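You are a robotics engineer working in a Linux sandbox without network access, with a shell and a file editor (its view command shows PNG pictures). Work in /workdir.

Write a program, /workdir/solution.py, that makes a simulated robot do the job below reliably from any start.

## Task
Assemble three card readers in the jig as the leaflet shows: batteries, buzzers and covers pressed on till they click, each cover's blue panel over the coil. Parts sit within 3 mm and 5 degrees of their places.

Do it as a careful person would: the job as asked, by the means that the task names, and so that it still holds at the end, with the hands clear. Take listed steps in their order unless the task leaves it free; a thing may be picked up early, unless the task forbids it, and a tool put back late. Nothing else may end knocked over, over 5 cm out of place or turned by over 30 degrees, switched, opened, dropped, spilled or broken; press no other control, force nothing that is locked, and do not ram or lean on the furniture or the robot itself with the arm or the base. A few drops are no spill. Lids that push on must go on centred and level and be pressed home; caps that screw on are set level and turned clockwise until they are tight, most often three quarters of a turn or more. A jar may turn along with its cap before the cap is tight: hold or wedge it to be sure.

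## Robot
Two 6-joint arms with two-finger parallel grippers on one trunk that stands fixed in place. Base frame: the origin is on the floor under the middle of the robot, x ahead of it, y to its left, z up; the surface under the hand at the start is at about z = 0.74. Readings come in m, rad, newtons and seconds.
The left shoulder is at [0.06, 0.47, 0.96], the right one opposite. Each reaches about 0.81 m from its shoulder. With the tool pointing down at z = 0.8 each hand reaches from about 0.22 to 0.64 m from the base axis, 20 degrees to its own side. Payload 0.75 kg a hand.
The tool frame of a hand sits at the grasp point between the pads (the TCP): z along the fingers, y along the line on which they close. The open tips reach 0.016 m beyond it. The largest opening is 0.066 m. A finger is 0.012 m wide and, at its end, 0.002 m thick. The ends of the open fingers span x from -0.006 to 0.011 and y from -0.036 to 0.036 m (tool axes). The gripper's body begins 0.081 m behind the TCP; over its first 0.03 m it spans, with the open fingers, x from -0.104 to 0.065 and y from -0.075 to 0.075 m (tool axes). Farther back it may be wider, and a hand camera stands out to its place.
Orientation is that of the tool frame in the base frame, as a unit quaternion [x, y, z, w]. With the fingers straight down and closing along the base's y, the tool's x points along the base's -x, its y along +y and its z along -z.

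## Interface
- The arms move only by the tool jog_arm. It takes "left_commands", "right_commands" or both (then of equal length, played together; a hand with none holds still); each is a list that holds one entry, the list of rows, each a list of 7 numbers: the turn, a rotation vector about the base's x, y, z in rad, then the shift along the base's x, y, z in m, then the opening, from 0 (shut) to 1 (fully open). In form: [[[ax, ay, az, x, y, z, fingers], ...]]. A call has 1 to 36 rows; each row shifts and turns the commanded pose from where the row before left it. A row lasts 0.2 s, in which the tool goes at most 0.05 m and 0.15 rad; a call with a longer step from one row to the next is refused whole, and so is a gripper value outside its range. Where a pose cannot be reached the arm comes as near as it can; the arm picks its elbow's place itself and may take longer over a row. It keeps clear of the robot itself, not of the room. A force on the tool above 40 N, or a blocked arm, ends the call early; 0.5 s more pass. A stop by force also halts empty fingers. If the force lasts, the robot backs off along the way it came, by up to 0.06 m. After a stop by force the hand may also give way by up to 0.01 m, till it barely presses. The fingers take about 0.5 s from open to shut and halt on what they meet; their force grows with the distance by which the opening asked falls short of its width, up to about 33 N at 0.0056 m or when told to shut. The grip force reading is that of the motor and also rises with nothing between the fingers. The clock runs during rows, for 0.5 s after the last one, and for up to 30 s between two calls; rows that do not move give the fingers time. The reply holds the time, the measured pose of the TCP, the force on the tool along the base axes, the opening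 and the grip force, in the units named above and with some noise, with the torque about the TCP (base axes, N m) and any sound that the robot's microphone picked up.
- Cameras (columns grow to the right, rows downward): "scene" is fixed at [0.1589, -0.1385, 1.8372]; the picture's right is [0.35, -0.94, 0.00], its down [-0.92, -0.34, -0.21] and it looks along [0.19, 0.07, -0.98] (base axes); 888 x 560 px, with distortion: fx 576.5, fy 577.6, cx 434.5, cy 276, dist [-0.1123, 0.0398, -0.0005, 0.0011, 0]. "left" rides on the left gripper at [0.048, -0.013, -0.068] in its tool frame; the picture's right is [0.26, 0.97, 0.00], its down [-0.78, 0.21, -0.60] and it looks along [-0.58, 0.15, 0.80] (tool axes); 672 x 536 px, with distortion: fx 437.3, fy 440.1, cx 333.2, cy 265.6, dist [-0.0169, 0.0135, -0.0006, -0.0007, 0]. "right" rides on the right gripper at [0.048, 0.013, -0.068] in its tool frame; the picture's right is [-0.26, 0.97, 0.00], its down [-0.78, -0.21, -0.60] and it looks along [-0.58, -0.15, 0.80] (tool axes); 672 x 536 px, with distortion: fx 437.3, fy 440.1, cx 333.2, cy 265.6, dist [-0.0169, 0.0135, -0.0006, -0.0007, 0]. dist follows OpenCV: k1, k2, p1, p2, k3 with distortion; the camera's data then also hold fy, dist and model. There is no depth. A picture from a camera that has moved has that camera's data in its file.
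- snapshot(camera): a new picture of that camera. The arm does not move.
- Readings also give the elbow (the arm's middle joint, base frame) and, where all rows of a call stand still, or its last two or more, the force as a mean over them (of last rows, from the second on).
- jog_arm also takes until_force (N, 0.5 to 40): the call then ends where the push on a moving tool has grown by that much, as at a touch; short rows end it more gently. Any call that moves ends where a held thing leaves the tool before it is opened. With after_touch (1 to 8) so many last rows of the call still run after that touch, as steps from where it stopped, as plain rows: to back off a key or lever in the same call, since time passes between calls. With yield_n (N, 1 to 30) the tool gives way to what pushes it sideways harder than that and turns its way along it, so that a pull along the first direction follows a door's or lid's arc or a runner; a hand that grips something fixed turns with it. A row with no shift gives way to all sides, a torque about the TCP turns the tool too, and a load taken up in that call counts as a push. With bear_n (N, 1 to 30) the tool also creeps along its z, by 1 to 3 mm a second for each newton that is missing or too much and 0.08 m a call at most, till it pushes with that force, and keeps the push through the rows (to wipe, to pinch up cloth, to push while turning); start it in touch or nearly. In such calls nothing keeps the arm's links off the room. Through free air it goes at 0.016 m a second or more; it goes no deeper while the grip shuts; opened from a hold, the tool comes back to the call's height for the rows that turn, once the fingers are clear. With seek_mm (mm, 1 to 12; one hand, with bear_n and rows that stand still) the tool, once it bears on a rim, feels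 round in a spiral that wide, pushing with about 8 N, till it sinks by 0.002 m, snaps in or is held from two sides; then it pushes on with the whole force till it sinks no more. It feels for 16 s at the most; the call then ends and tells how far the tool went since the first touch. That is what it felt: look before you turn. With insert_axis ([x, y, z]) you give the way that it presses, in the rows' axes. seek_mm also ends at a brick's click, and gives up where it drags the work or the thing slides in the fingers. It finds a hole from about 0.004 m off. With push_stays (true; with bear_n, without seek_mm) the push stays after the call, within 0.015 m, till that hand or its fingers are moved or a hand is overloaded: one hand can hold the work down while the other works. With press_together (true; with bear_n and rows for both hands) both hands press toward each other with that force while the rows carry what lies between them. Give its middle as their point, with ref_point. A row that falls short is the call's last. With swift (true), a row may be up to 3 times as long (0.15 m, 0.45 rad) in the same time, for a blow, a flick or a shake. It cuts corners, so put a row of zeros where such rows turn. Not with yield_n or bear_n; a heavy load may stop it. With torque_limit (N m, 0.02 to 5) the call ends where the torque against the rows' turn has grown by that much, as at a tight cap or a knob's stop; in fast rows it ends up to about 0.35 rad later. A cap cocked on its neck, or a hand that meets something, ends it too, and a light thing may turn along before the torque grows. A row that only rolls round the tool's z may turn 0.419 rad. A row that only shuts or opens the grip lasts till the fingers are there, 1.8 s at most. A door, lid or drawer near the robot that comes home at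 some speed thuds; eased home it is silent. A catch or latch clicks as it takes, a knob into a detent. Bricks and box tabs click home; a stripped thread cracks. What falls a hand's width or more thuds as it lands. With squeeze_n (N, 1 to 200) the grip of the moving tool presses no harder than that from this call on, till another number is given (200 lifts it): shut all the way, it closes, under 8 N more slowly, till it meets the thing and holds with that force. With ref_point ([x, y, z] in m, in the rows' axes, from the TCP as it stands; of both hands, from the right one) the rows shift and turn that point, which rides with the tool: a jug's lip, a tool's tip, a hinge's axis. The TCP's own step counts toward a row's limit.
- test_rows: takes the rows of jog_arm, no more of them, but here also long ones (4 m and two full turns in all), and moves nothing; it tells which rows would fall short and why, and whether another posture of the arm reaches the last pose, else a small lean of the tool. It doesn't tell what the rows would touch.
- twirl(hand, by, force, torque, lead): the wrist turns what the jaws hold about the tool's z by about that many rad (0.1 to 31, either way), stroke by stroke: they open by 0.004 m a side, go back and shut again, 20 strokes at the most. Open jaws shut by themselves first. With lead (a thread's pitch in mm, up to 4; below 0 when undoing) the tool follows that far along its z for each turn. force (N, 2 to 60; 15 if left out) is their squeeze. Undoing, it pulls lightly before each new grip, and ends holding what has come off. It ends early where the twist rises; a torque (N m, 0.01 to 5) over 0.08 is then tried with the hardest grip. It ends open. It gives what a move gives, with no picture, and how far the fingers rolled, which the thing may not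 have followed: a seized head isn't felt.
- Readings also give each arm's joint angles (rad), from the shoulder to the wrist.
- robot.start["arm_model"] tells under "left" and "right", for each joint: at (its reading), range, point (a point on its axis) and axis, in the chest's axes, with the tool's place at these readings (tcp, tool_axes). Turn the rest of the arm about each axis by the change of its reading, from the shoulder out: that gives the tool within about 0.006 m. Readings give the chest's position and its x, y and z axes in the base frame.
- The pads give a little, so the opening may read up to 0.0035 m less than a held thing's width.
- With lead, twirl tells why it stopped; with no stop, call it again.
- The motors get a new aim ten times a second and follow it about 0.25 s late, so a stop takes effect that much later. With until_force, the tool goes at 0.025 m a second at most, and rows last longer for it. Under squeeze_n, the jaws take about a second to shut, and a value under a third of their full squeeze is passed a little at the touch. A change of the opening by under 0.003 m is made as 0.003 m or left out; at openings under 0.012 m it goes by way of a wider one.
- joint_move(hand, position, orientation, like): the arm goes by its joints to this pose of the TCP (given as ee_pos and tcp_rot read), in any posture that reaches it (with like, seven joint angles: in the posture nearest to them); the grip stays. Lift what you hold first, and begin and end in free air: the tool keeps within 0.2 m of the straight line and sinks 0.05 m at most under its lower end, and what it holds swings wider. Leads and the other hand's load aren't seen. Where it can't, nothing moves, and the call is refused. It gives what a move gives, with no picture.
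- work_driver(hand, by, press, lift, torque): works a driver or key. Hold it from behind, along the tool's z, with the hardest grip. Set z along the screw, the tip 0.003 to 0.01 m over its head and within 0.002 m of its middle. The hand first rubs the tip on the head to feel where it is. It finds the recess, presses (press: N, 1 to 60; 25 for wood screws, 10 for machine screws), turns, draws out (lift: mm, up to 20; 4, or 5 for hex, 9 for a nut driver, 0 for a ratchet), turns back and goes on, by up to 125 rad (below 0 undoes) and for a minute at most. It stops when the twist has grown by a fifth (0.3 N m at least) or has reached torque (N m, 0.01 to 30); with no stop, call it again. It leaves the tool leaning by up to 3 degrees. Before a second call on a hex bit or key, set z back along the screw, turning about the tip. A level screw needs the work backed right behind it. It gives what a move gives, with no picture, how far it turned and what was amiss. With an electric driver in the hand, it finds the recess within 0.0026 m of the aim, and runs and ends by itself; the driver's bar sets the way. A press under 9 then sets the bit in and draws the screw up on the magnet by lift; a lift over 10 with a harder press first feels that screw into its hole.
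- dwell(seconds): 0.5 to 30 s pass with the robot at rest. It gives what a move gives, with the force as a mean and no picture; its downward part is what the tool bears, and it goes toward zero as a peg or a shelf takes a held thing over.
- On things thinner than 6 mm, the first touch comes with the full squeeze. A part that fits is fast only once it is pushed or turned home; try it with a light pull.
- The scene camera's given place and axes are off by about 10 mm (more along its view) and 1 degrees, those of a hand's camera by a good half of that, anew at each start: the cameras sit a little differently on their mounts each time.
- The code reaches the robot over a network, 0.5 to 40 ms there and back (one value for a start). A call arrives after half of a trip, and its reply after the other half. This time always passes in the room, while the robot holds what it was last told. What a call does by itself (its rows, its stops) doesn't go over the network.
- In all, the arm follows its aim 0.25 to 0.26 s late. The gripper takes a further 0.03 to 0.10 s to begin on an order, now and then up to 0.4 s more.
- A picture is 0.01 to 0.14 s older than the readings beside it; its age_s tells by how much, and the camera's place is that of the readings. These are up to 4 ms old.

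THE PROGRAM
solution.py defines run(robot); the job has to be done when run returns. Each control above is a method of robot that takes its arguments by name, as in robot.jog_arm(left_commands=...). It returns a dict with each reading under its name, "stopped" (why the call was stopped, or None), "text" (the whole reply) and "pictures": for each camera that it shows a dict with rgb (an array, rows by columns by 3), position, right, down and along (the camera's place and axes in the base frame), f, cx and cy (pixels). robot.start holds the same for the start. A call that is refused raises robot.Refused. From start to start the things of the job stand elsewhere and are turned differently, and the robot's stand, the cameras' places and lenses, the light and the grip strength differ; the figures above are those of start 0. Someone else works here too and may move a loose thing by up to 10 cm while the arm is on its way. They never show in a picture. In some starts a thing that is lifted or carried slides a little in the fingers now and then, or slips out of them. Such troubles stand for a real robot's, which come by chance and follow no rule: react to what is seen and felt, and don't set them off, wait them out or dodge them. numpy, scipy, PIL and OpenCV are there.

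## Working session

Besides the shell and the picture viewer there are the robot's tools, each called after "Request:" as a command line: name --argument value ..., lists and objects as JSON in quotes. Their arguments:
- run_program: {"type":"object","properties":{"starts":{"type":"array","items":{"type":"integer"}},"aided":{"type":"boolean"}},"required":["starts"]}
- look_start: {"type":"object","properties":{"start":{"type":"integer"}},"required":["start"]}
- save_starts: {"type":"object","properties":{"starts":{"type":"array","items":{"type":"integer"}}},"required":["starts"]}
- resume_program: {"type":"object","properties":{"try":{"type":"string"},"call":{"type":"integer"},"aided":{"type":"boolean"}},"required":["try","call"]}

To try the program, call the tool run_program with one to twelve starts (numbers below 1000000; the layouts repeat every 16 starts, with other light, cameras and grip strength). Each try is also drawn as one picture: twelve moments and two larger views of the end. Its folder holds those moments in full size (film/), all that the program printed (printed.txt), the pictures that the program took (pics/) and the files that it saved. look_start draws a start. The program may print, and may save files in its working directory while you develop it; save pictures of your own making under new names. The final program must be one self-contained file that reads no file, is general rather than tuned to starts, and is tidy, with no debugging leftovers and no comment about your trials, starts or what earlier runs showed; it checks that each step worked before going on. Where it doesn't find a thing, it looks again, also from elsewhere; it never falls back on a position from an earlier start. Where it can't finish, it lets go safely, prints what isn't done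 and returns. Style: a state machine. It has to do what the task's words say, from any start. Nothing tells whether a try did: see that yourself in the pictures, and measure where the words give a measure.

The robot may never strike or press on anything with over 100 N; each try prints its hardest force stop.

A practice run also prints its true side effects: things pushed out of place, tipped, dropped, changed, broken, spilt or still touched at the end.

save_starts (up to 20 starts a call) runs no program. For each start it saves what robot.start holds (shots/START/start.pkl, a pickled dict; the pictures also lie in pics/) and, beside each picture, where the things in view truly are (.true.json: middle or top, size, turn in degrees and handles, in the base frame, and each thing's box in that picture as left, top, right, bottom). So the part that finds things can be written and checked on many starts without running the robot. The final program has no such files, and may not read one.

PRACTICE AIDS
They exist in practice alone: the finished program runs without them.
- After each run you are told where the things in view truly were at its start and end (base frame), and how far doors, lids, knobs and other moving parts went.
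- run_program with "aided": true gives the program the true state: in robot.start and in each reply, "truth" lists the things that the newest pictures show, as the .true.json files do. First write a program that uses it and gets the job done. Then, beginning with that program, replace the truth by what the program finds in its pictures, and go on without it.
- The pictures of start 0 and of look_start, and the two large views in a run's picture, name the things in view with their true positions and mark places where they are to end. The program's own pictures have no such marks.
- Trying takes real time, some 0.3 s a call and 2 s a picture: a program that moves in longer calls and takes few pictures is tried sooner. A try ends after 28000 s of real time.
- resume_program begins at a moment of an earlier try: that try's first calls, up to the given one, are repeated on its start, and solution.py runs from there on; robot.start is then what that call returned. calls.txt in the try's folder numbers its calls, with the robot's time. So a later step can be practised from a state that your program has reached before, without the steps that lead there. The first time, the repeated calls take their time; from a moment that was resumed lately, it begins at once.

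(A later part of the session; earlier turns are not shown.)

```bash
cd /workdir; cat src/g_fit.py src/h_arm.py
```

```text
EDGE_NOISE = 1.2
SHAPE_ERROR = spread_of(0.15, 0.15)
RANDOM = np.random.default_rng(0)


class Fit:
    """A shape's pose in the camera's frame, fitted to a picture's edges under a prior about `expected`."""

    def __init__(self, view, shape, others, start, expected, prior, reaches, open_air=False):
        pose, outline, stiffness = start, None, np.linalg.inv(prior)
        for number, reach in enumerate(reaches):
            if number % 2 == 0:
                outline = Outline(view, [(shape, pose)] + others, 0)
            found, normals, weight = outline.match(view, pose, reach)
            counted = outline.open_air if open_air else np.ones(len(weight), bool)
            for _ in range(4):
                miss, rates = edge_terms(view, pose, outline.points, found, normals)
                trust = counted * weight / (1 + (miss / (0.3 * reach)) ** 2) ** 1.5 / EDGE_NOISE ** 2
                self.information, away = rates.T @ (rates * trust[:, None]), six_of(inv(expected) @ pose)
                self.pull = self.information @ away - rates.T @ (trust * miss)
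                pose = pose @ step(np.linalg.solve(self.information + stiffness, self.pull) - away)
        self.pose, self.count = pose, counted.sum()
        self.surprise = away @ stiffness @ away
        self.quality = (counted & (np.abs(miss) < 1.2) & (weight > 0.1)).sum() / max(self.count, 1)
        self.merit = self.quality * min(1, self.count / 25) - 0.003 * self.surprise


def likely_starts(view, outline, pose, prior, rates, spread):
    """Searches the prior by sampling for poses at which the outline meets many edges."""
    reach = int(min(3.5 * spread + 4, 110))
    response = outline.responses(view, pose, reach)[2]
    response = np.minimum(response / np.clip(0.22 * norm(outline.change), 4, 25)[:, None], 1).astype(np.float32)
    root, rows = np.linalg.cholesky(prior), np.arange(len(rates))
    samples, moves = 1.3 * RANDOM.normal(size=(2500, 6)), rates @ root
    for scale in (0.4, 0.2, 0.1, 0.05):
        width = max(1, min(round(0.6 * scale * spread), 8))
        soft = cv2.blur(cv2.dilate(response, np.ones((1, 2 * width + 1), np.uint8)), (2 * width + 1, 1))
        columns = np.clip(np.round(samples @ moves.T).astype(int) + reach + 1, 0, 2 * reach + 2)
        scores = soft[rows, columns].mean(1) - 0.003 * (samples ** 2).sum(1)
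        elite = samples[np.argsort(-scores)[:40]]
        samples = np.vstack([elite, np.repeat(elite, 25, 0) + scale * RANDOM.normal(size=(1000, 6))])
    distinct = []
    for sample in elite:
        if all(np.abs(moves @ (sample - other)).mean() > 3 for other in distinct):
            distinct.append(sample)
    return [pose @ step(root @ sample) for sample in distinct[:2]]


def fit_shape(view, shape, others, expected, prior):
    """The best fit of a shape near its expected pose, or None if too little of it shows."""
    outline = Outline(view, [(shape, expected)] + others, 0, pitch=9 if shape.radius > 0.03 else 5)
    if len(outline.points) < 8:
        return None
    pixels, normals, _ = outline.responses(view, expected, 0)
    rates = edge_terms(view, expected, outline.points, pixels, normals)[1]
    spread = np.sqrt(np.percentile(((rates @ prior) * rates).sum(1), 80))
    fits = [Fit(view, shape, others, expected, expected, prior, (np.clip(round(2 * spread), 4, 9), 4, 3))]
    if spread > 2 or fits[0].quality < 0.55:
        reaches = (10, 6, 4, 3, 3) if spread > 8 else (5, 4, 3)
        fits += [Fit(view, shape, others, start, expected, prior, reaches)
                 for start in likely_starts(view, outline, expected, prior, rates, max(spread, 2))]
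    return max(fits, key=lambda fit: fit.merit)


def colour_check(view, shape, others, pose):
    """The share of a shape that should show in a picture, and how well the colours there agree with it."""
    corners = carry(pose, np.vstack(shape.corners))
    flat = np.clip(corners[:, :2] / np.maximum(corners[:, 2:], 0.02), -1.3, 1.3)
    grid = np.meshgrid(*np.linspace(flat.min(0), flat.max(0), 24).T)
    rays = np.c_[grid[0].ravel(), grid[1].ravel(), np.ones(24 * 24)]
    depth, paint = first_hits([(shape, pose)], rays)[:2]
    pixels = view.pixels(rays)
    shown = (depth < first_hits(others, rays)[0]) & view.inside(pixels, 2)
    if shown.sum() < 4:
        return 0.0, 0.0
    columns, rows = np.round(pixels[shown]).astype(int).T
    agreement = np.zeros(len(rows))
    for name, classes in LOOKS_LIKE.items():
        agreement += (paint[shown] == PAINT_INDEX[name]) * sum(view.chances[c][rows, columns] for c in classes)
    return shown.sum() / np.isfinite(depth).sum(), agreement.mean()


def fit_fingers(view, shape, given):
    """The tool's pose in the camera's frame, from the dark outline of the open fingers."""
    light = cv2.GaussianBlur(view.rgb.max(2).astype(np.float32), (0, 0), 1.5)
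    dark = np.clip((0.5 * np.percentile(light, 70) - light) / 15, -1, 1)[:400:4, ::4]

    def cover(pose):
        mask = fill_shape(np.zeros(dark.shape, np.uint8), shape, pose, lambda points: view.pixels(points) / 4)
        return dark[mask > 0].sum()

    pose = given
    for stride, counts in ((5 * MM, (3, 3, 6)), (2 * MM, (2, 2, 3))):
        shifts = np.stack(np.meshgrid(*(np.arange(-n, n + 1) for n in counts)), -1).reshape(-1, 3) * stride
        pose = max((shifted(pose, shift) for shift in shifts), key=cover)
    pose = Fit(view, shape, [], pose, pose, np.diag(spread_of(8, 0.05) ** 2), (20, 12, 8, 6), open_air=True).pose
    return Fit(view, shape, [], pose, given, np.diag(spread_of(10, 0.5) ** 2), (6, 4, 3, 3), open_air=True)


# ------------------------------------------------------------------ belief

def variance(spread):
    """A covariance from six standard deviations, or the covariance that is given."""
    return np.diag(spread ** 2) if spread.ndim == 1 else spread


class Belief:
    """A Kalman filter over the joints' offsets, the cameras' mounts and the poses of all things."""

    def __init__(self):
        self.members, self.covariance = [], np.zeros((0, 0))

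    def slot(self, member):
        return 6 * self.members.index(member) + np.arange(6)

    def reset(self, member, spread):
        if member not in self.members:
            self.members.append(member)
            self.covariance = np.pad(self.covariance, (0, 6))
        slot = self.slot(member)
        self.covariance[slot] = self.covariance[:, slot] = 0
        self.loosen(member, spread)

    def loosen(self, member, spread):
        slot = self.slot(member)
        self.covariance[np.ix_(slot, slot)] += variance(spread)

    def forget(self, member):
        slot = self.slot(member)
        self.covariance = np.delete(np.delete(self.covariance, slot, 0), slot, 1)
        self.members.remove(member)

    def matrix(self, rates):
        matrix = np.zeros((6, len(self.covariance)))
        for member, block in rates:
            matrix[:, self.slot(member)] += block
        return matrix

    def doubt(self, rates):
        matrix = self.matrix(rates)
        return matrix @ self.covariance @ matrix.T

    def fuse(self, rates, information, pull, floor=SHAPE_ERROR):
        """Takes in a measurement of a pose that depends on the members by `rates`."""
        soften = np.linalg.inv(np.eye(6) + information * floor ** 2)
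        information, pull, matrix = soften @ information, soften @ pull, self.matrix(rates)
        link = self.covariance @ matrix.T
        gain = link @ np.linalg.inv(np.eye(6) + information @ matrix @ link)
        self.covariance -= gain @ information @ link.T
        self.covariance = (self.covariance + self.covariance.T) / 2
        for member, change in zip(self.members, (gain @ pull).reshape(-1, 6)):
            member.value = member.value + change if member.value.ndim == 1 else member.value @ step(change)


class Body:
    """A frame whose pose in its parent's frame the belief keeps up to date."""

    def __init__(self, belief, pose, spread, parent=None):
        self.belief = belief
        self.put(pose, spread, parent)

    def put(self, pose, spread, parent=None):
        self.parent, self.value = parent, pose if parent is None else inv(parent.pose) @ pose
        self.belief.reset(self, spread)

    @property
    def pose(self):
        return self.value if self.parent is None else self.parent.pose @ self.value

    def links(self, pose):
        """How a frame that rides with this one steps, for a step of each member that carries it."""
        own = [(self, adjoint(inv(pose) @ self.pose))]
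        return own if self.parent is None else own + self.parent.links(pose)


class Thing(Body):
    """The jig or a part. Its parent is the arm that holds it or the thing that it sits in, if any."""

    def __init__(self, belief, kind, pose, spread):
        super().__init__(belief, pose, spread)
        self.kind, self.shape, self.failures = kind, SHAPES[kind], 0

    @property
    def middle(self):
        return carry(self.pose, self.shape.middle)

    @property
    def doubt(self):
        slot = self.belief.slot(self)[:2]
        return np.sqrt(self.belief.covariance[slot, slot].max())

    @property
    def loose(self):
        return self.parent is None and self.kind not in ('jig', 'leaflet')


# -------------------------------------------------------------------- arms

WIDEST = 0.066
TIP = np.array([3.5, 0, 16]) * MM

# A sinking arm draws in more finely than it reaches out, so it comes down at this slant from beyond its goal.
SLANT = 0.1

# Per joint: N m/rad; then in rad the reading less the aim in a forward turn, the play that friction leaves from there
# to a backward turn, without load and what the arm's weight adds, and how far the readings may be off.
STIFFNESS = np.array([43.0, 265.0, 227.0, 10.0, 37.0, 10.0])
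LAG = np.array([-2.5, 5.5, 0, -2.5, -4.5, -2]) * 1e-3
PLAY = np.array([4.5, 1.5, 15, 4.5, 6.5, 3.5]) * 1e-3
PLAY_BY_WEIGHT = np.array([0, 36, 0, 0, 0, 0]) * 1e-3
OFFSET_SPREAD = np.array([25, 10, 12, 60, 25, 25]) * 1e-3
OFFSET_DRIFT = np.array([0.4, 0.4, 0.6, 0.8, 0.8, 0.8]) * 1e-3

# The joints whose torque shows how much of their play is open: the torque in a forward turn, and rad per N m.
FELT = [1, 2, 4]
FORWARD_TORQUE = np.array([-0.3, -0.8, -0.2])
TORQUE_BY_WEIGHT = np.array([-1.2, 0, 0])
GIVE = np.array([7.5, 8.8, 17]) * 1e-3

NUDGES = np.stack(np.meshgrid(*[np.arange(-14, 15) * 0.5 * MM] * 3), -1).reshape(-1, 3)
NUDGES = NUDGES[NUDGES[:, 2] < -0.7 * MM]


def weight_share(joints):
    """How much of its greatest torque the arm's weight puts on the shoulder."""
    return max(0.2, 0.62 * np.sin(joints[1] + UPPER_BEND) + 0.38 * np.sin(joints[1] + joints[2]))


def play_at(joints):
    return PLAY + PLAY_BY_WEIGHT * weight_share(joints)


def aim_for(joints, change):
    """The aim that brings the joints to rest here, against weight and friction, when they come by this change."""
    return joints - LAG - play_at(joints) * np.clip(0.5 - change / 0.0016, 0, 1)


class Trouble(Exception):
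    """A step did not work out."""


class Arm:
    """One arm with its camera. Its value in the belief is what the true joint angles differ from the readings."""

    def __init__(self, robot, name, belief):
        self.robot, self.name, self.belief = robot, name, belief
        self.side = 1 if name == 'left' else -1
        start = robot.start
        self.kinematics = Kinematics(np.add(start['arm_model'][name]['point'][1], start['chest position']))
        self.value = np.zeros(6)
        belief.reset(self, OFFSET_SPREAD)
        self.mount = Body(belief, frame(self.kinematics.shoulder), spread_of(3, 0.2))
        self.read(start)
        self.camera = Body(belief, View(start['pictures'][name]).given, spread_of((5, 5, 10), 0.5), self)
        self.aim, self.sent, self.slack, self.grip, self.still = self.joints, self.joints, PLAY / 2, 1.0, 2
        self.held, self.hold_picture, self.clicked = None, None, False
        self.bench_colour, self.calibrated, self.parked, self.in_step = None, False, False, False

    def read(self, reply):
        """Takes the joints from a reply, sharpened by its finer reading of the tool's pose, and their torques."""
        self.width = reply[f'{self.name}_gripper_width']
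        joints = np.array(reply[f'{self.name}_joint angles'])[JOINT_SLOTS] * JOINT_SIGNS[self.name]
        told = frame(reply[f'{self.name}_ee_pos'], Rotation.from_quat(reply[f'{self.name}_tcp_rot']).as_matrix())
        weights = np.repeat([6.0, 0.5], 3)
        rates = self.kinematics.jacobian(joints) * weights[:, None]
        error = pose_error(self.kinematics.tool(joints), told) * weights
        self.joints = joints + np.linalg.solve(rates.T @ rates + np.eye(6), rates.T @ error)
        rates, force = self.kinematics.jacobian(joints), reply[f'{self.name}_force']
        self.load = norm(force)
        torque = reply[f'{self.name}_torque'] - np.linalg.lstsq(rates[3:, 3:].T, rates[:3, 3:].T @ force, 0.05)[0]
        self.torques = (rates.T @ np.r_[force, torque])[FELT] - FORWARD_TORQUE - TORQUE_BY_WEIGHT * weight_share(joints)

    @property
    def borne(self):
        """The force with which something holds the sinking tool up."""
        wrist = self.kinematics.links(self.joints)[1][3]
        return -self.torques[0] / norm((wrist - self.kinematics.shoulder)[:2])

    @property
    def outward(self):
        return rot_z(self.joints[0])[:, 0]

    @property
    def misplacement(self):
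        return self.mount.value @ frame(-self.kinematics.shoulder)

    def tool(self, joints):
        return self.misplacement @ self.kinematics.tool(joints + self.value)

    def solve(self, poses):
        return self.kinematics.solve(inv(self.misplacement) @ poses) - self.value

    @property
    def pose(self):
        return self.tool(self.joints)

    def jacobian(self, point):
        return self.kinematics.jacobian(self.joints + self.value, point)

    def links(self, pose):
        rates = self.jacobian(pose[:3, 3])
        return [(self, np.vstack([pose[:3, :3].T @ rates[:3], pose[:3, :3].T @ rates[3:]]))] + self.mount.links(pose)

    def reaches(self, poses, slack=0.0):
        joints = self.solve(poses)
        return ((joints > JOINT_LOW - slack) & (joints < JOINT_HIGH + slack)).all(-1)

    def error(self, goal, point):
        """The shift of a point that rides with the tool, and the turn, that are left to a pose of the tool."""
        return pose_error(self.pose @ frame(point), goal @ frame(point))

    def order(self, control, **arguments):
        """Calls the robot, and notes how far each aim must go forward before its joint follows."""
        before = self.joints
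        try:
            reply = control(**arguments)
        except self.robot.Refused as refusal:
            self.in_step = False
            raise Trouble(f'the {self.name} arm refused a move: {refusal}')
        self.read(reply)
        self.clicked |= 'snap' in str(reply.get('heard'))
        moved, play = self.joints - before, play_at(self.joints)
        reckoned = np.clip(self.slack + moved - (self.aim - self.sent), 0, play)
        self.slack, self.sent = np.where(np.abs(moved) > 0.0008 + play / 10, play * (moved < 0), reckoned), self.aim
        self.slack[FELT] += np.where(np.abs(moved[FELT]) > 0.006, 0.2, 0.6) * (GIVE * self.torques - self.slack[FELT])
        self.slack = np.clip(self.slack, 0, play)
        self.belief.loosen(self, OFFSET_DRIFT * min(1.0, norm(moved)) ** 0.5)
        if reply['stopped'] or 'out of reach' in reply['text']:
            self.in_step = False
            raise Trouble(f'the {self.name} arm was stopped: {reply["stopped"] or "out of reach"}')

    def jog(self, rows, rest=0):
        """Plays rows of turn and shift, then waits `rest` rows."""
        self.still, rows = rest + (0 if rows else self.still), rows + [np.zeros(6)] * rest
        for first in range(0, len(rows), 36):
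            commands = [[[*map(float, row), self.grip] for row in rows[first:first + 36]]]
            self.order(self.robot.jog_arm, **{f'{self.name}_commands': commands})

    def sync(self):
        """Makes the robot's commanded pose known again, in free air."""
        self.aim, self.still = aim_for(np.clip(self.joints, JOINT_LOW, JOINT_HIGH), np.zeros(6)), 0
        pose = self.kinematics.tool(self.aim)
        self.order(self.robot.joint_move, hand=self.name, position=pose[:3, 3].tolist(),
                   orientation=Rotation.from_matrix(pose[:3, :3]).as_quat().tolist(),
                   like=np.insert(self.aim * JOINT_SIGNS[self.name], 2, 0).tolist())
        self.in_step = True

    def send(self, aims, rest=0, stride=0.04):
        """Moves the aim through these joint angles."""
        rows = []
        for aim in aims:
            aim = np.clip(aim, AIM_LOW, AIM_HIGH)
            whole = pose_error(self.kinematics.tool(self.aim), self.kinematics.tool(aim))
            count = int(max(norm(whole[:3]) / stride, norm(whole[3:]) / 0.13, np.abs(aim - self.aim).max() / 0.12)) + 1
            while True:
                poses = [self.kinematics.tool(joints) for joints in np.linspace(self.aim, aim, count + 1)]
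                steps = np.array([np.roll(pose_error(a, b), 3) for a, b in zip(poses, poses[1:])])
                if norm(steps[:, :3]).max() < 0.145 and norm(steps[:, 3:]).max() < 0.047:
                    break
                count += 1 + count // 8
            rows, self.aim = rows + list(steps), aim
        self.jog(rows, rest)

    def follow(self, path, rest=1, stride=0.04):
        """Goes through a list of joint angles."""
        changes = np.diff([self.joints, *path], axis=0)
        self.send([aim_for(joints, change) for joints, change in zip(path, changes)], rest, stride)

    def line(self, *goals, rest=1):
        """Goes straight through poses close by, to within some millimetres."""
        poses = [self.pose]
        for goal in goals:
            start = poses[-1]
            error = pose_error(start, goal)
            shares = np.linspace(0, 1, int(norm(error[:3]) / 0.012) + 2)[1:]
            poses += [frame(start[:3, 3] + k * error[:3], spin(k * error[3:]) @ start[:3, :3]) for k in shares]
        self.follow(list(self.solve(np.array(poses[1:]))), rest, stride=0.02)

    def slide(self, shift):
        """Shifts the aim without a turn, which the robot follows more finely than any other move."""
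        self.aim = self.kinematics.solve(shifted(self.kinematics.tool(self.aim), shift))
        self.jog([np.r_[0, 0, 0, shift]])

    def nudge(self, error, point, room):
        """Makes the one small downward slide that undoes most of an error, given the joints that friction holds.

        The tool may sink by `room`. Shoulder and elbow are kept ready to go on, for taking up play turns the hand."""
        changes = NUDGES @ np.linalg.inv(self.kinematics.jacobian(self.aim))[:, :3].T
        turns = np.clip(0, changes - self.slack, changes - self.slack + play_at(self.joints))
        moves, slack = turns @ self.jacobian(carry(self.pose, point)).T, self.slack - changes + turns
        misses = (error * [1, 1, 1, 0.5, 0.5, 0.5] - moves) * [1, 1, 0.45, 0.02, 0.02, 0.05]
        costs = np.c_[misses, np.maximum(-moves[:, 2] - room, 0), slack[:, 1:3] * [0.06, 0.035], 0.04 * changes]
        barred = ((self.aim + changes < AIM_LOW) | (self.aim + changes > AIM_HIGH)).any(1)
        if barred.all():
            raise Trouble(f'the {self.name} arm cannot sink any further')
        self.slide(NUDGES[np.argmin(norm(costs) + barred)])

    def lower(self, goal, point, stride, meet=0.0):
        """Sinks in small steps to a pose, or till the tool rests on something. Returns the height left.

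        It steers a point that rides with the tool to the pose's plumb line, which it is to meet that high over it."""
        stalls, error = 0, self.error(goal, point)
        for _ in range(30):
            height, outward = -error[2], error[:3] @ self.outward
            if height < 0.8 * MM:
                break
            drop = np.clip(height / 2, np.clip(height, 1.2 * MM, 2 * MM), stride)
            wanted = np.clip(outward + SLANT * max(height - drop - meet, 0), -0.45 * drop, 0.3 * drop)
            error[:3] += (wanted - outward) * self.outward
            error *= not stalls
            error[2] = -drop
            self.nudge(error, point, min(height, 1.5 * stride) + 0.4 * MM)
            error = self.error(goal, point)
            stalls = stalls + 1 if height + error[2] < 0.3 * drop and self.borne > 1.5 else 0
            if stalls >= 2 or self.borne > 5:
                self.slide(np.clip(self.borne - 1, 1.2, 6) * MM * UP)
                break
        return -error[2]

    def line_up(self, goal, point, tolerance, lead=4 * MM):
        """Comes down to `lead` over a pose in free air, on course to bring a point of the tool this close to it."""
        way = UP + SLANT * self.outward
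        for attempt in range(5):
            error, allowed = self.error(goal, point), tolerance * (1 + attempt / 5)
            height = -error[2]
            astray = abs(error[:3] @ self.outward + SLANT * height) > allowed + 0.14 * max(height, 0)
            if astray or norm(error[3:] * [0.025, 0.025, 0.055]) > allowed or not MM < height < lead + 18 * MM:
                start = shifted(goal, (lead + 4 * MM) * way)
                self.line(shifted(start, 11 * MM * way), start)
            elif height < lead + MM and norm(error[:2]) < allowed + 1.5 * MM:
                break
            if self.lower(shifted(goal, min(lead, -self.error(goal, point)[2] - MM) * way), point, 5 * MM) > 1.5 * MM:
                break

    def lean(self, joints, point, force):
        """Pushes down with a point of the tool, which rests on something at these joint angles."""
        torque = self.kinematics.jacobian(joints + self.value, carry(self.pose, point))[:3].T @ (-force * UP)
        self.send([aim_for(joints, torque * 0.002) + torque / STIFFNESS], rest=1, stride=0.006)

    def open(self, width):
        grip = float(np.clip(width / WIDEST, 0, 1))
        if grip != self.grip:
            self.grip = grip
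            self.jog([], rest=1)
        for _ in range(2):
            if grip > 0 and abs(self.width - grip * WIDEST) > 2.5 * MM:
                self.jog([], rest=2)
```

```bash
cd /workdir; cat src/i_world.py
```

```text
# ------------------------------------------------------------------- world

AREA_LOW, AREA_HIGH = np.array([0.17, -0.76]), np.array([0.78, 0.76])
MAP_CELL = 5 * MM
FOAM_HEIGHT = 11 * MM
SYMMETRY = {'jig': 1, 'chassis': 1, 'board': 1, 'battery': 2, 'buzzer': 24, 'cover': 1}
SEARCH_YAWS = {'jig': np.arange(-110, -69, 4) * DEG, 'battery': np.arange(0, 180, 12) * DEG, 'buzzer': [0.0]}
LYING = spread_of((40, 40, 0.3), (0.2, 0.2, 30))
NUDGED = spread_of((5, 5, 0.1), (0.1, 0.1, 6))
STEADY = spread_of(0.5, 0.5)
GRIPPED = spread_of((1, 0.4, 1), (1, 2, 1))
SLIPPED = spread_of((3, 0.4, 3), (1, 5, 1))


def between_fingers(hold, spread):
    """The covariance, in a held part's own frame, of a spread given at the fingertips in the tool's axes."""
    rates = adjoint(inv(hold) @ frame(TIP))
    return rates @ variance(spread) @ rates.T


class World:
    """What the robot knows: its arms, the things that it has seen, and where the bench is bare."""

    def __init__(self, robot):
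        self.robot, self.belief = robot, Belief()
        self.arms = [Arm(robot, name, self.belief) for name in ('left', 'right')]
        self.things, self.jig, self.leaflet = [], None, None
        self.cells = np.dstack(np.meshgrid(*(np.arange(a, b, MAP_CELL) for a, b in zip(AREA_LOW, AREA_HIGH))))
        self.bare = np.zeros(self.cells.shape[:2], bool)
        self.unseen = np.ones(self.cells.shape[:2]) * (np.abs(self.cells[..., 0] - 0.47) < 0.27)

    def bench(self):
        """The corners of the area in which the parts lie."""
        middle = self.jig.pose[1, 3] if self.jig else 0
        return np.maximum(AREA_LOW, [0, middle - 0.57]), np.minimum(AREA_HIGH, [1, middle + 0.57])

    def within(self, low, high):
        return ((self.cells > low) & (self.cells < high)).all(-1)

    def clarity(self, eye, stride=1):
        """How likely a part on each cell of the map is to be found from here."""
        distances = np.hypot(norm(self.cells[::stride, ::stride] - eye[:2]), eye[2] - TABLE_Z)
        return np.clip((0.56 - distances) / 0.2, 0, 0.9)

    def loose(self, kind):
        return [thing for thing in self.things if thing.kind == kind and thing.loose]

    def count(self, kind):
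        return sum(thing.kind == kind for thing in self.things)

    def add_jig(self, jig):
        """The leaflet stands somewhere behind the jig."""
        behind = levelled(jig.pose) @ frame([0, 0.165, TABLE_Z - jig.pose[2, 3]])
        self.jig, self.leaflet = jig, Thing(self.belief, 'leaflet', behind, spread_of((35, 14, 0.5), (0.7, 0.2, 3)))
        self.things.append(self.leaflet)

    def forget(self, thing):
        """Drops a thing that is not where it was; the bench round that place is then worth a look."""
        self.unseen[norm(self.cells - thing.middle[:2]) < 0.12] = 4
        self.things.remove(thing)
        self.belief.forget(thing)

    def overlaps(self, kind, pose):
        """Whether a part at this pose would take up much of the room of a thing that is known."""
        shape = SHAPES[kind]
        for thing in self.things:
            if isinstance(thing.parent, Arm) or thing is self.leaflet:
                continue
            between = inv(thing.pose) @ pose
            for a, b, way in ((shape, thing.shape, between), (thing.shape, shape, inv(between))):
                points = carry(way, a.middle + (a.high - a.low) * np.c_[rect(-0.3, 0.3, -0.3, 0.3), np.zeros(4)])
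                inside = (points > b.low - [0, 0, 0.02]) & (points < b.high + [0, 0, 0.005])
                if inside.all(1).any():
                    return True
        return False

    def look(self, arm):
        if arm.still < 2:
            arm.jog([], rest=2 - arm.still)
        return Sight(self, arm, self.robot.snapshot(camera=arm.name)['pictures'][arm.name])


class Sight:
    """One picture of a hand's camera, and what it adds to the belief."""

    def __init__(self, world, arm, picture):
        self.world, self.belief, self.arm, self.view = world, world.belief, arm, View(picture)
        features = colour_features(self.view.rgb)
        arm.bench_colour = bench_colour(features, arm.bench_colour)
        self.view.chances = colour_chances(features, arm.bench_colour)
        self.fingers = fingers_shape(arm.width + (1.5 * MM if arm.held else 0))
        if not arm.calibrated and arm.width > 0.06:
            fit = fit_fingers(self.view, self.fingers, inv(arm.camera.value))
            if fit.quality > 0.6:
                self.belief.fuse([(arm.camera, -adjoint(arm.camera.value))], fit.information, fit.pull,
                                 spread_of(0.25, 0.25))
                arm.calibrated = True
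        self.view.pose = arm.camera.pose
        self.seen = set()

    def in_camera(self, pose):
        return inv(self.arm.camera.pose) @ pose

    def shows(self, thing):
        x, y, z = carry(inv(self.arm.camera.pose), thing.middle)
        reach = 1.3 * thing.shape.radius
        return z + reach > 0.02 and abs(x) < 0.8 * z + reach and abs(y) < 0.63 * z + reach

    def scene(self, thing):
        """The fingers and the things that may hide this one or lie behind it."""
        eye = self.arm.camera.pose[:3, 3]

        def cone(other):
            distance = norm(other.middle - eye)
            return (other.middle - eye) / distance, np.arcsin(min(other.shape.radius / distance, 1))

        way, angle = cone(thing)
        scene = [(self.fingers, inv(self.arm.camera.value))]
        for other in self.world.things:
            other_way, other_angle = cone(other)
            if other is not thing and np.arccos(min(way @ other_way, 1)) < angle + other_angle:
                scene.append((other.shape, self.in_camera(other.pose)))
        return scene

    def rates(self, thing):
        pose = thing.pose
        return thing.links(pose) + [(member, -block) for member, block in self.arm.camera.links(pose)]

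    def fit(self, thing, spread=STEADY):
        """Fits a thing's shape where it is believed to be, allowing for this much more than the belief's doubt."""
        prior = self.belief.doubt(self.rates(thing)) + variance(spread) + variance(STEADY)
        return fit_shape(self.view, thing.shape, self.scene(thing), self.in_camera(thing.pose), prior)

    def accept(self, thing, fit):
        floor = SHAPE_ERROR * (15 if thing.kind == 'leaflet' else 1)
        self.belief.fuse(self.rates(thing), fit.information, fit.pull, floor)
        self.view.pose = self.arm.camera.pose
        self.seen.add(thing)

    def colours(self, thing, pose=None):
        return colour_check(self.view, thing.shape, self.scene(thing),
                            self.in_camera(thing.pose) if pose is None else pose)

    def measure(self, thing, spread=None, margin=0.03):
        """Sharpens the belief with a thing that shows where it should or, within `spread`, where it has got to."""
        fit = self.fit(thing)
        if spread is not None and fit and (fit.quality < 0.72 or fit.surprise > 9):
            wider = self.fit(thing, spread)
            if wider.merit > max(fit.merit + margin, 0.55):
                self.belief.loosen(thing, spread)
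                fit = wider
        if fit is None or fit.merit < 0.5 or self.colours(thing, fit.pose)[1] < 0.3:
            return False
        self.accept(thing, fit)
        return True

    def check_hold(self):
        """Measures the held part anew, unless it looks as it did when it was last measured. False if that fails."""
        arm, part = self.arm, self.arm.held
        light = np.log(cv2.GaussianBlur(self.view.rgb.sum(2, dtype=np.float32), (0, 0), 1.5) + 20)
        slopes, slipped = np.dstack(np.gradient(light)), between_fingers(part.value, SLIPPED)
        if arm.hold_picture:
            mask, before = arm.hold_picture
            if unit(before.ravel()) @ unit(slopes[mask].ravel()) > 0.6:
                return True
            self.belief.loosen(part, slipped)
        if not self.measure(part, slipped * (6 if arm.hold_picture else 1), margin=0.1):
            return not arm.hold_picture and self.colours(part)[1] > 0.5
        mask = fill_shape(np.zeros(light.shape, np.uint8), part.shape, self.in_camera(part.pose), self.view.pixels)
        mask = cv2.erode(mask, np.ones((9, 9), np.uint8)) * self.unhidden([]) > 0
        arm.hold_picture = mask, slopes[mask]
        return True

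    def review(self, centre=None, radius=1.0):
        """Measures the things around a place, and forgets the loose ones that are plainly not there."""
        eye = self.arm.camera.pose[:3, 3]
        for thing in sorted(self.world.things, key=lambda t: (t.loose, -t.shape.radius / norm(t.middle - eye))):
            far = centre is not None and norm((thing.middle - centre)[:2]) > radius + min(thing.shape.radius, 0.06)
            if far or thing in self.seen or isinstance(thing.parent, Arm) or not self.shows(thing):
                continue
            if thing.loose:
                self.belief.loosen(thing, 0.04 * NUDGED)
            if self.colours(thing)[0] > (0.03 if thing.kind == 'jig' else 0.2) and not self.measure(thing, NUDGED if thing.loose else None):
                share, agreement = self.colours(thing)
                if thing.loose and share > 0.6 and (agreement < 0.3 or norm(thing.middle - eye) < 0.2):
                    self.world.forget(thing)
        return self

    def unhidden(self, things):
        """A mask of the picture without the fingers and these things."""
        mask = fill_shape(np.zeros(self.view.rgb.shape[:2], np.uint8), self.fingers, inv(self.arm.camera.value),
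                          self.view.pixels)
        for thing in things:
            if self.shows(thing):
                fill_shape(mask, thing.shape, self.in_camera(thing.pose), self.view.pixels)
        return 1 - cv2.dilate(mask, np.ones((7, 7), np.uint8)).astype(np.float32)

    def discover(self, centre=None, radius=0.42):
        """Finds things that are not known yet around a place, and notes where the bench is bare."""
        world = self.world
        centre = self.view.pose[:3, 3] if centre is None else centre
        self.view.clear = self.unhidden([self.arm.held] if self.arm.held else [])
        for kind in ('jig', 'cover', 'chassis', 'board', 'battery', 'buzzer'):
            if kind == 'jig' and world.jig:
                continue
            low, high = np.clip([centre[:2] - radius, centre[:2] + radius], *world.bench())
            rest = frame([0, 0, TABLE_Z + FOAM_HEIGHT * (kind == 'board')])
            yaws = SEARCH_YAWS.get(kind, np.arange(0, 360, 10) * DEG)
            grounds = ('black', 'table') if kind == 'board' else ('table',)
            for _, pose in candidates(self.view, kind, low, high, rest, yaws, grounds, 0.15 if kind == 'jig' else 0.22):
                if not world.overlaps(kind, pose) and not (kind == 'jig' and world.jig):
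                    self.examine(kind, pose)
        plan = Plan(self.view, AREA_LOW, AREA_HIGH, TABLE_Z, MAP_CELL)
        clear = world.clarity(self.view.pose[:3, 3]) * world.within(*world.bench())
        world.bare |= (plan.chance(['table']) > 0) & (clear > 0.3)
        shown = cv2.erode(plan.shown.astype(np.uint8), np.ones((7, 7), np.uint8))
        world.unseen *= 1 - clear * shown * world.within(low, high)
        return self

    def examine(self, kind, pose):
        """Keeps a guess at a thing if the picture's edges bear it out."""
        distance = norm(pose[:3, 3] - self.view.pose[:3, 3])
        lying = LYING + spread_of((0, 0, {'board': 7, 'jig': 1.5}.get(kind, 0)), 0)
        near = np.minimum(lying, spread_of((2 + 10 * distance,) * 2 + (7,), 6) * (1 + (kind == 'jig')))
        trials = []
        for turn in (0, np.pi) if kind in ('chassis', 'board') else (0,):
            thing = Thing(self.belief, kind, pose @ frame(rotation=rot_z(turn)), lying)
            own = np.diag(near ** 2) + self.belief.doubt(self.rates(thing)[1:]) * np.outer(*[[0, 0, 1, 1, 1, 0]] * 2)
            fit = fit_shape(self.view, thing.shape, self.scene(thing), self.in_camera(thing.pose), own + np.diag(STEADY ** 2))
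            if fit and fit.merit > 0.6:
                share, agreement = self.colours(thing, fit.pose)
                if share > 0.4 and agreement > 0.45:
                    trials.append((fit.merit, thing.value, fit))
            self.belief.forget(thing)
        if trials:
            _, pose, fit = max(trials, key=lambda trial: trial[0])
            thing = Thing(self.belief, kind, pose, lying)
            self.accept(thing, fit)
            self.world.things.append(thing)
            if kind == 'jig':
                self.world.add_jig(thing)
                self.measure(self.world.leaflet)
```

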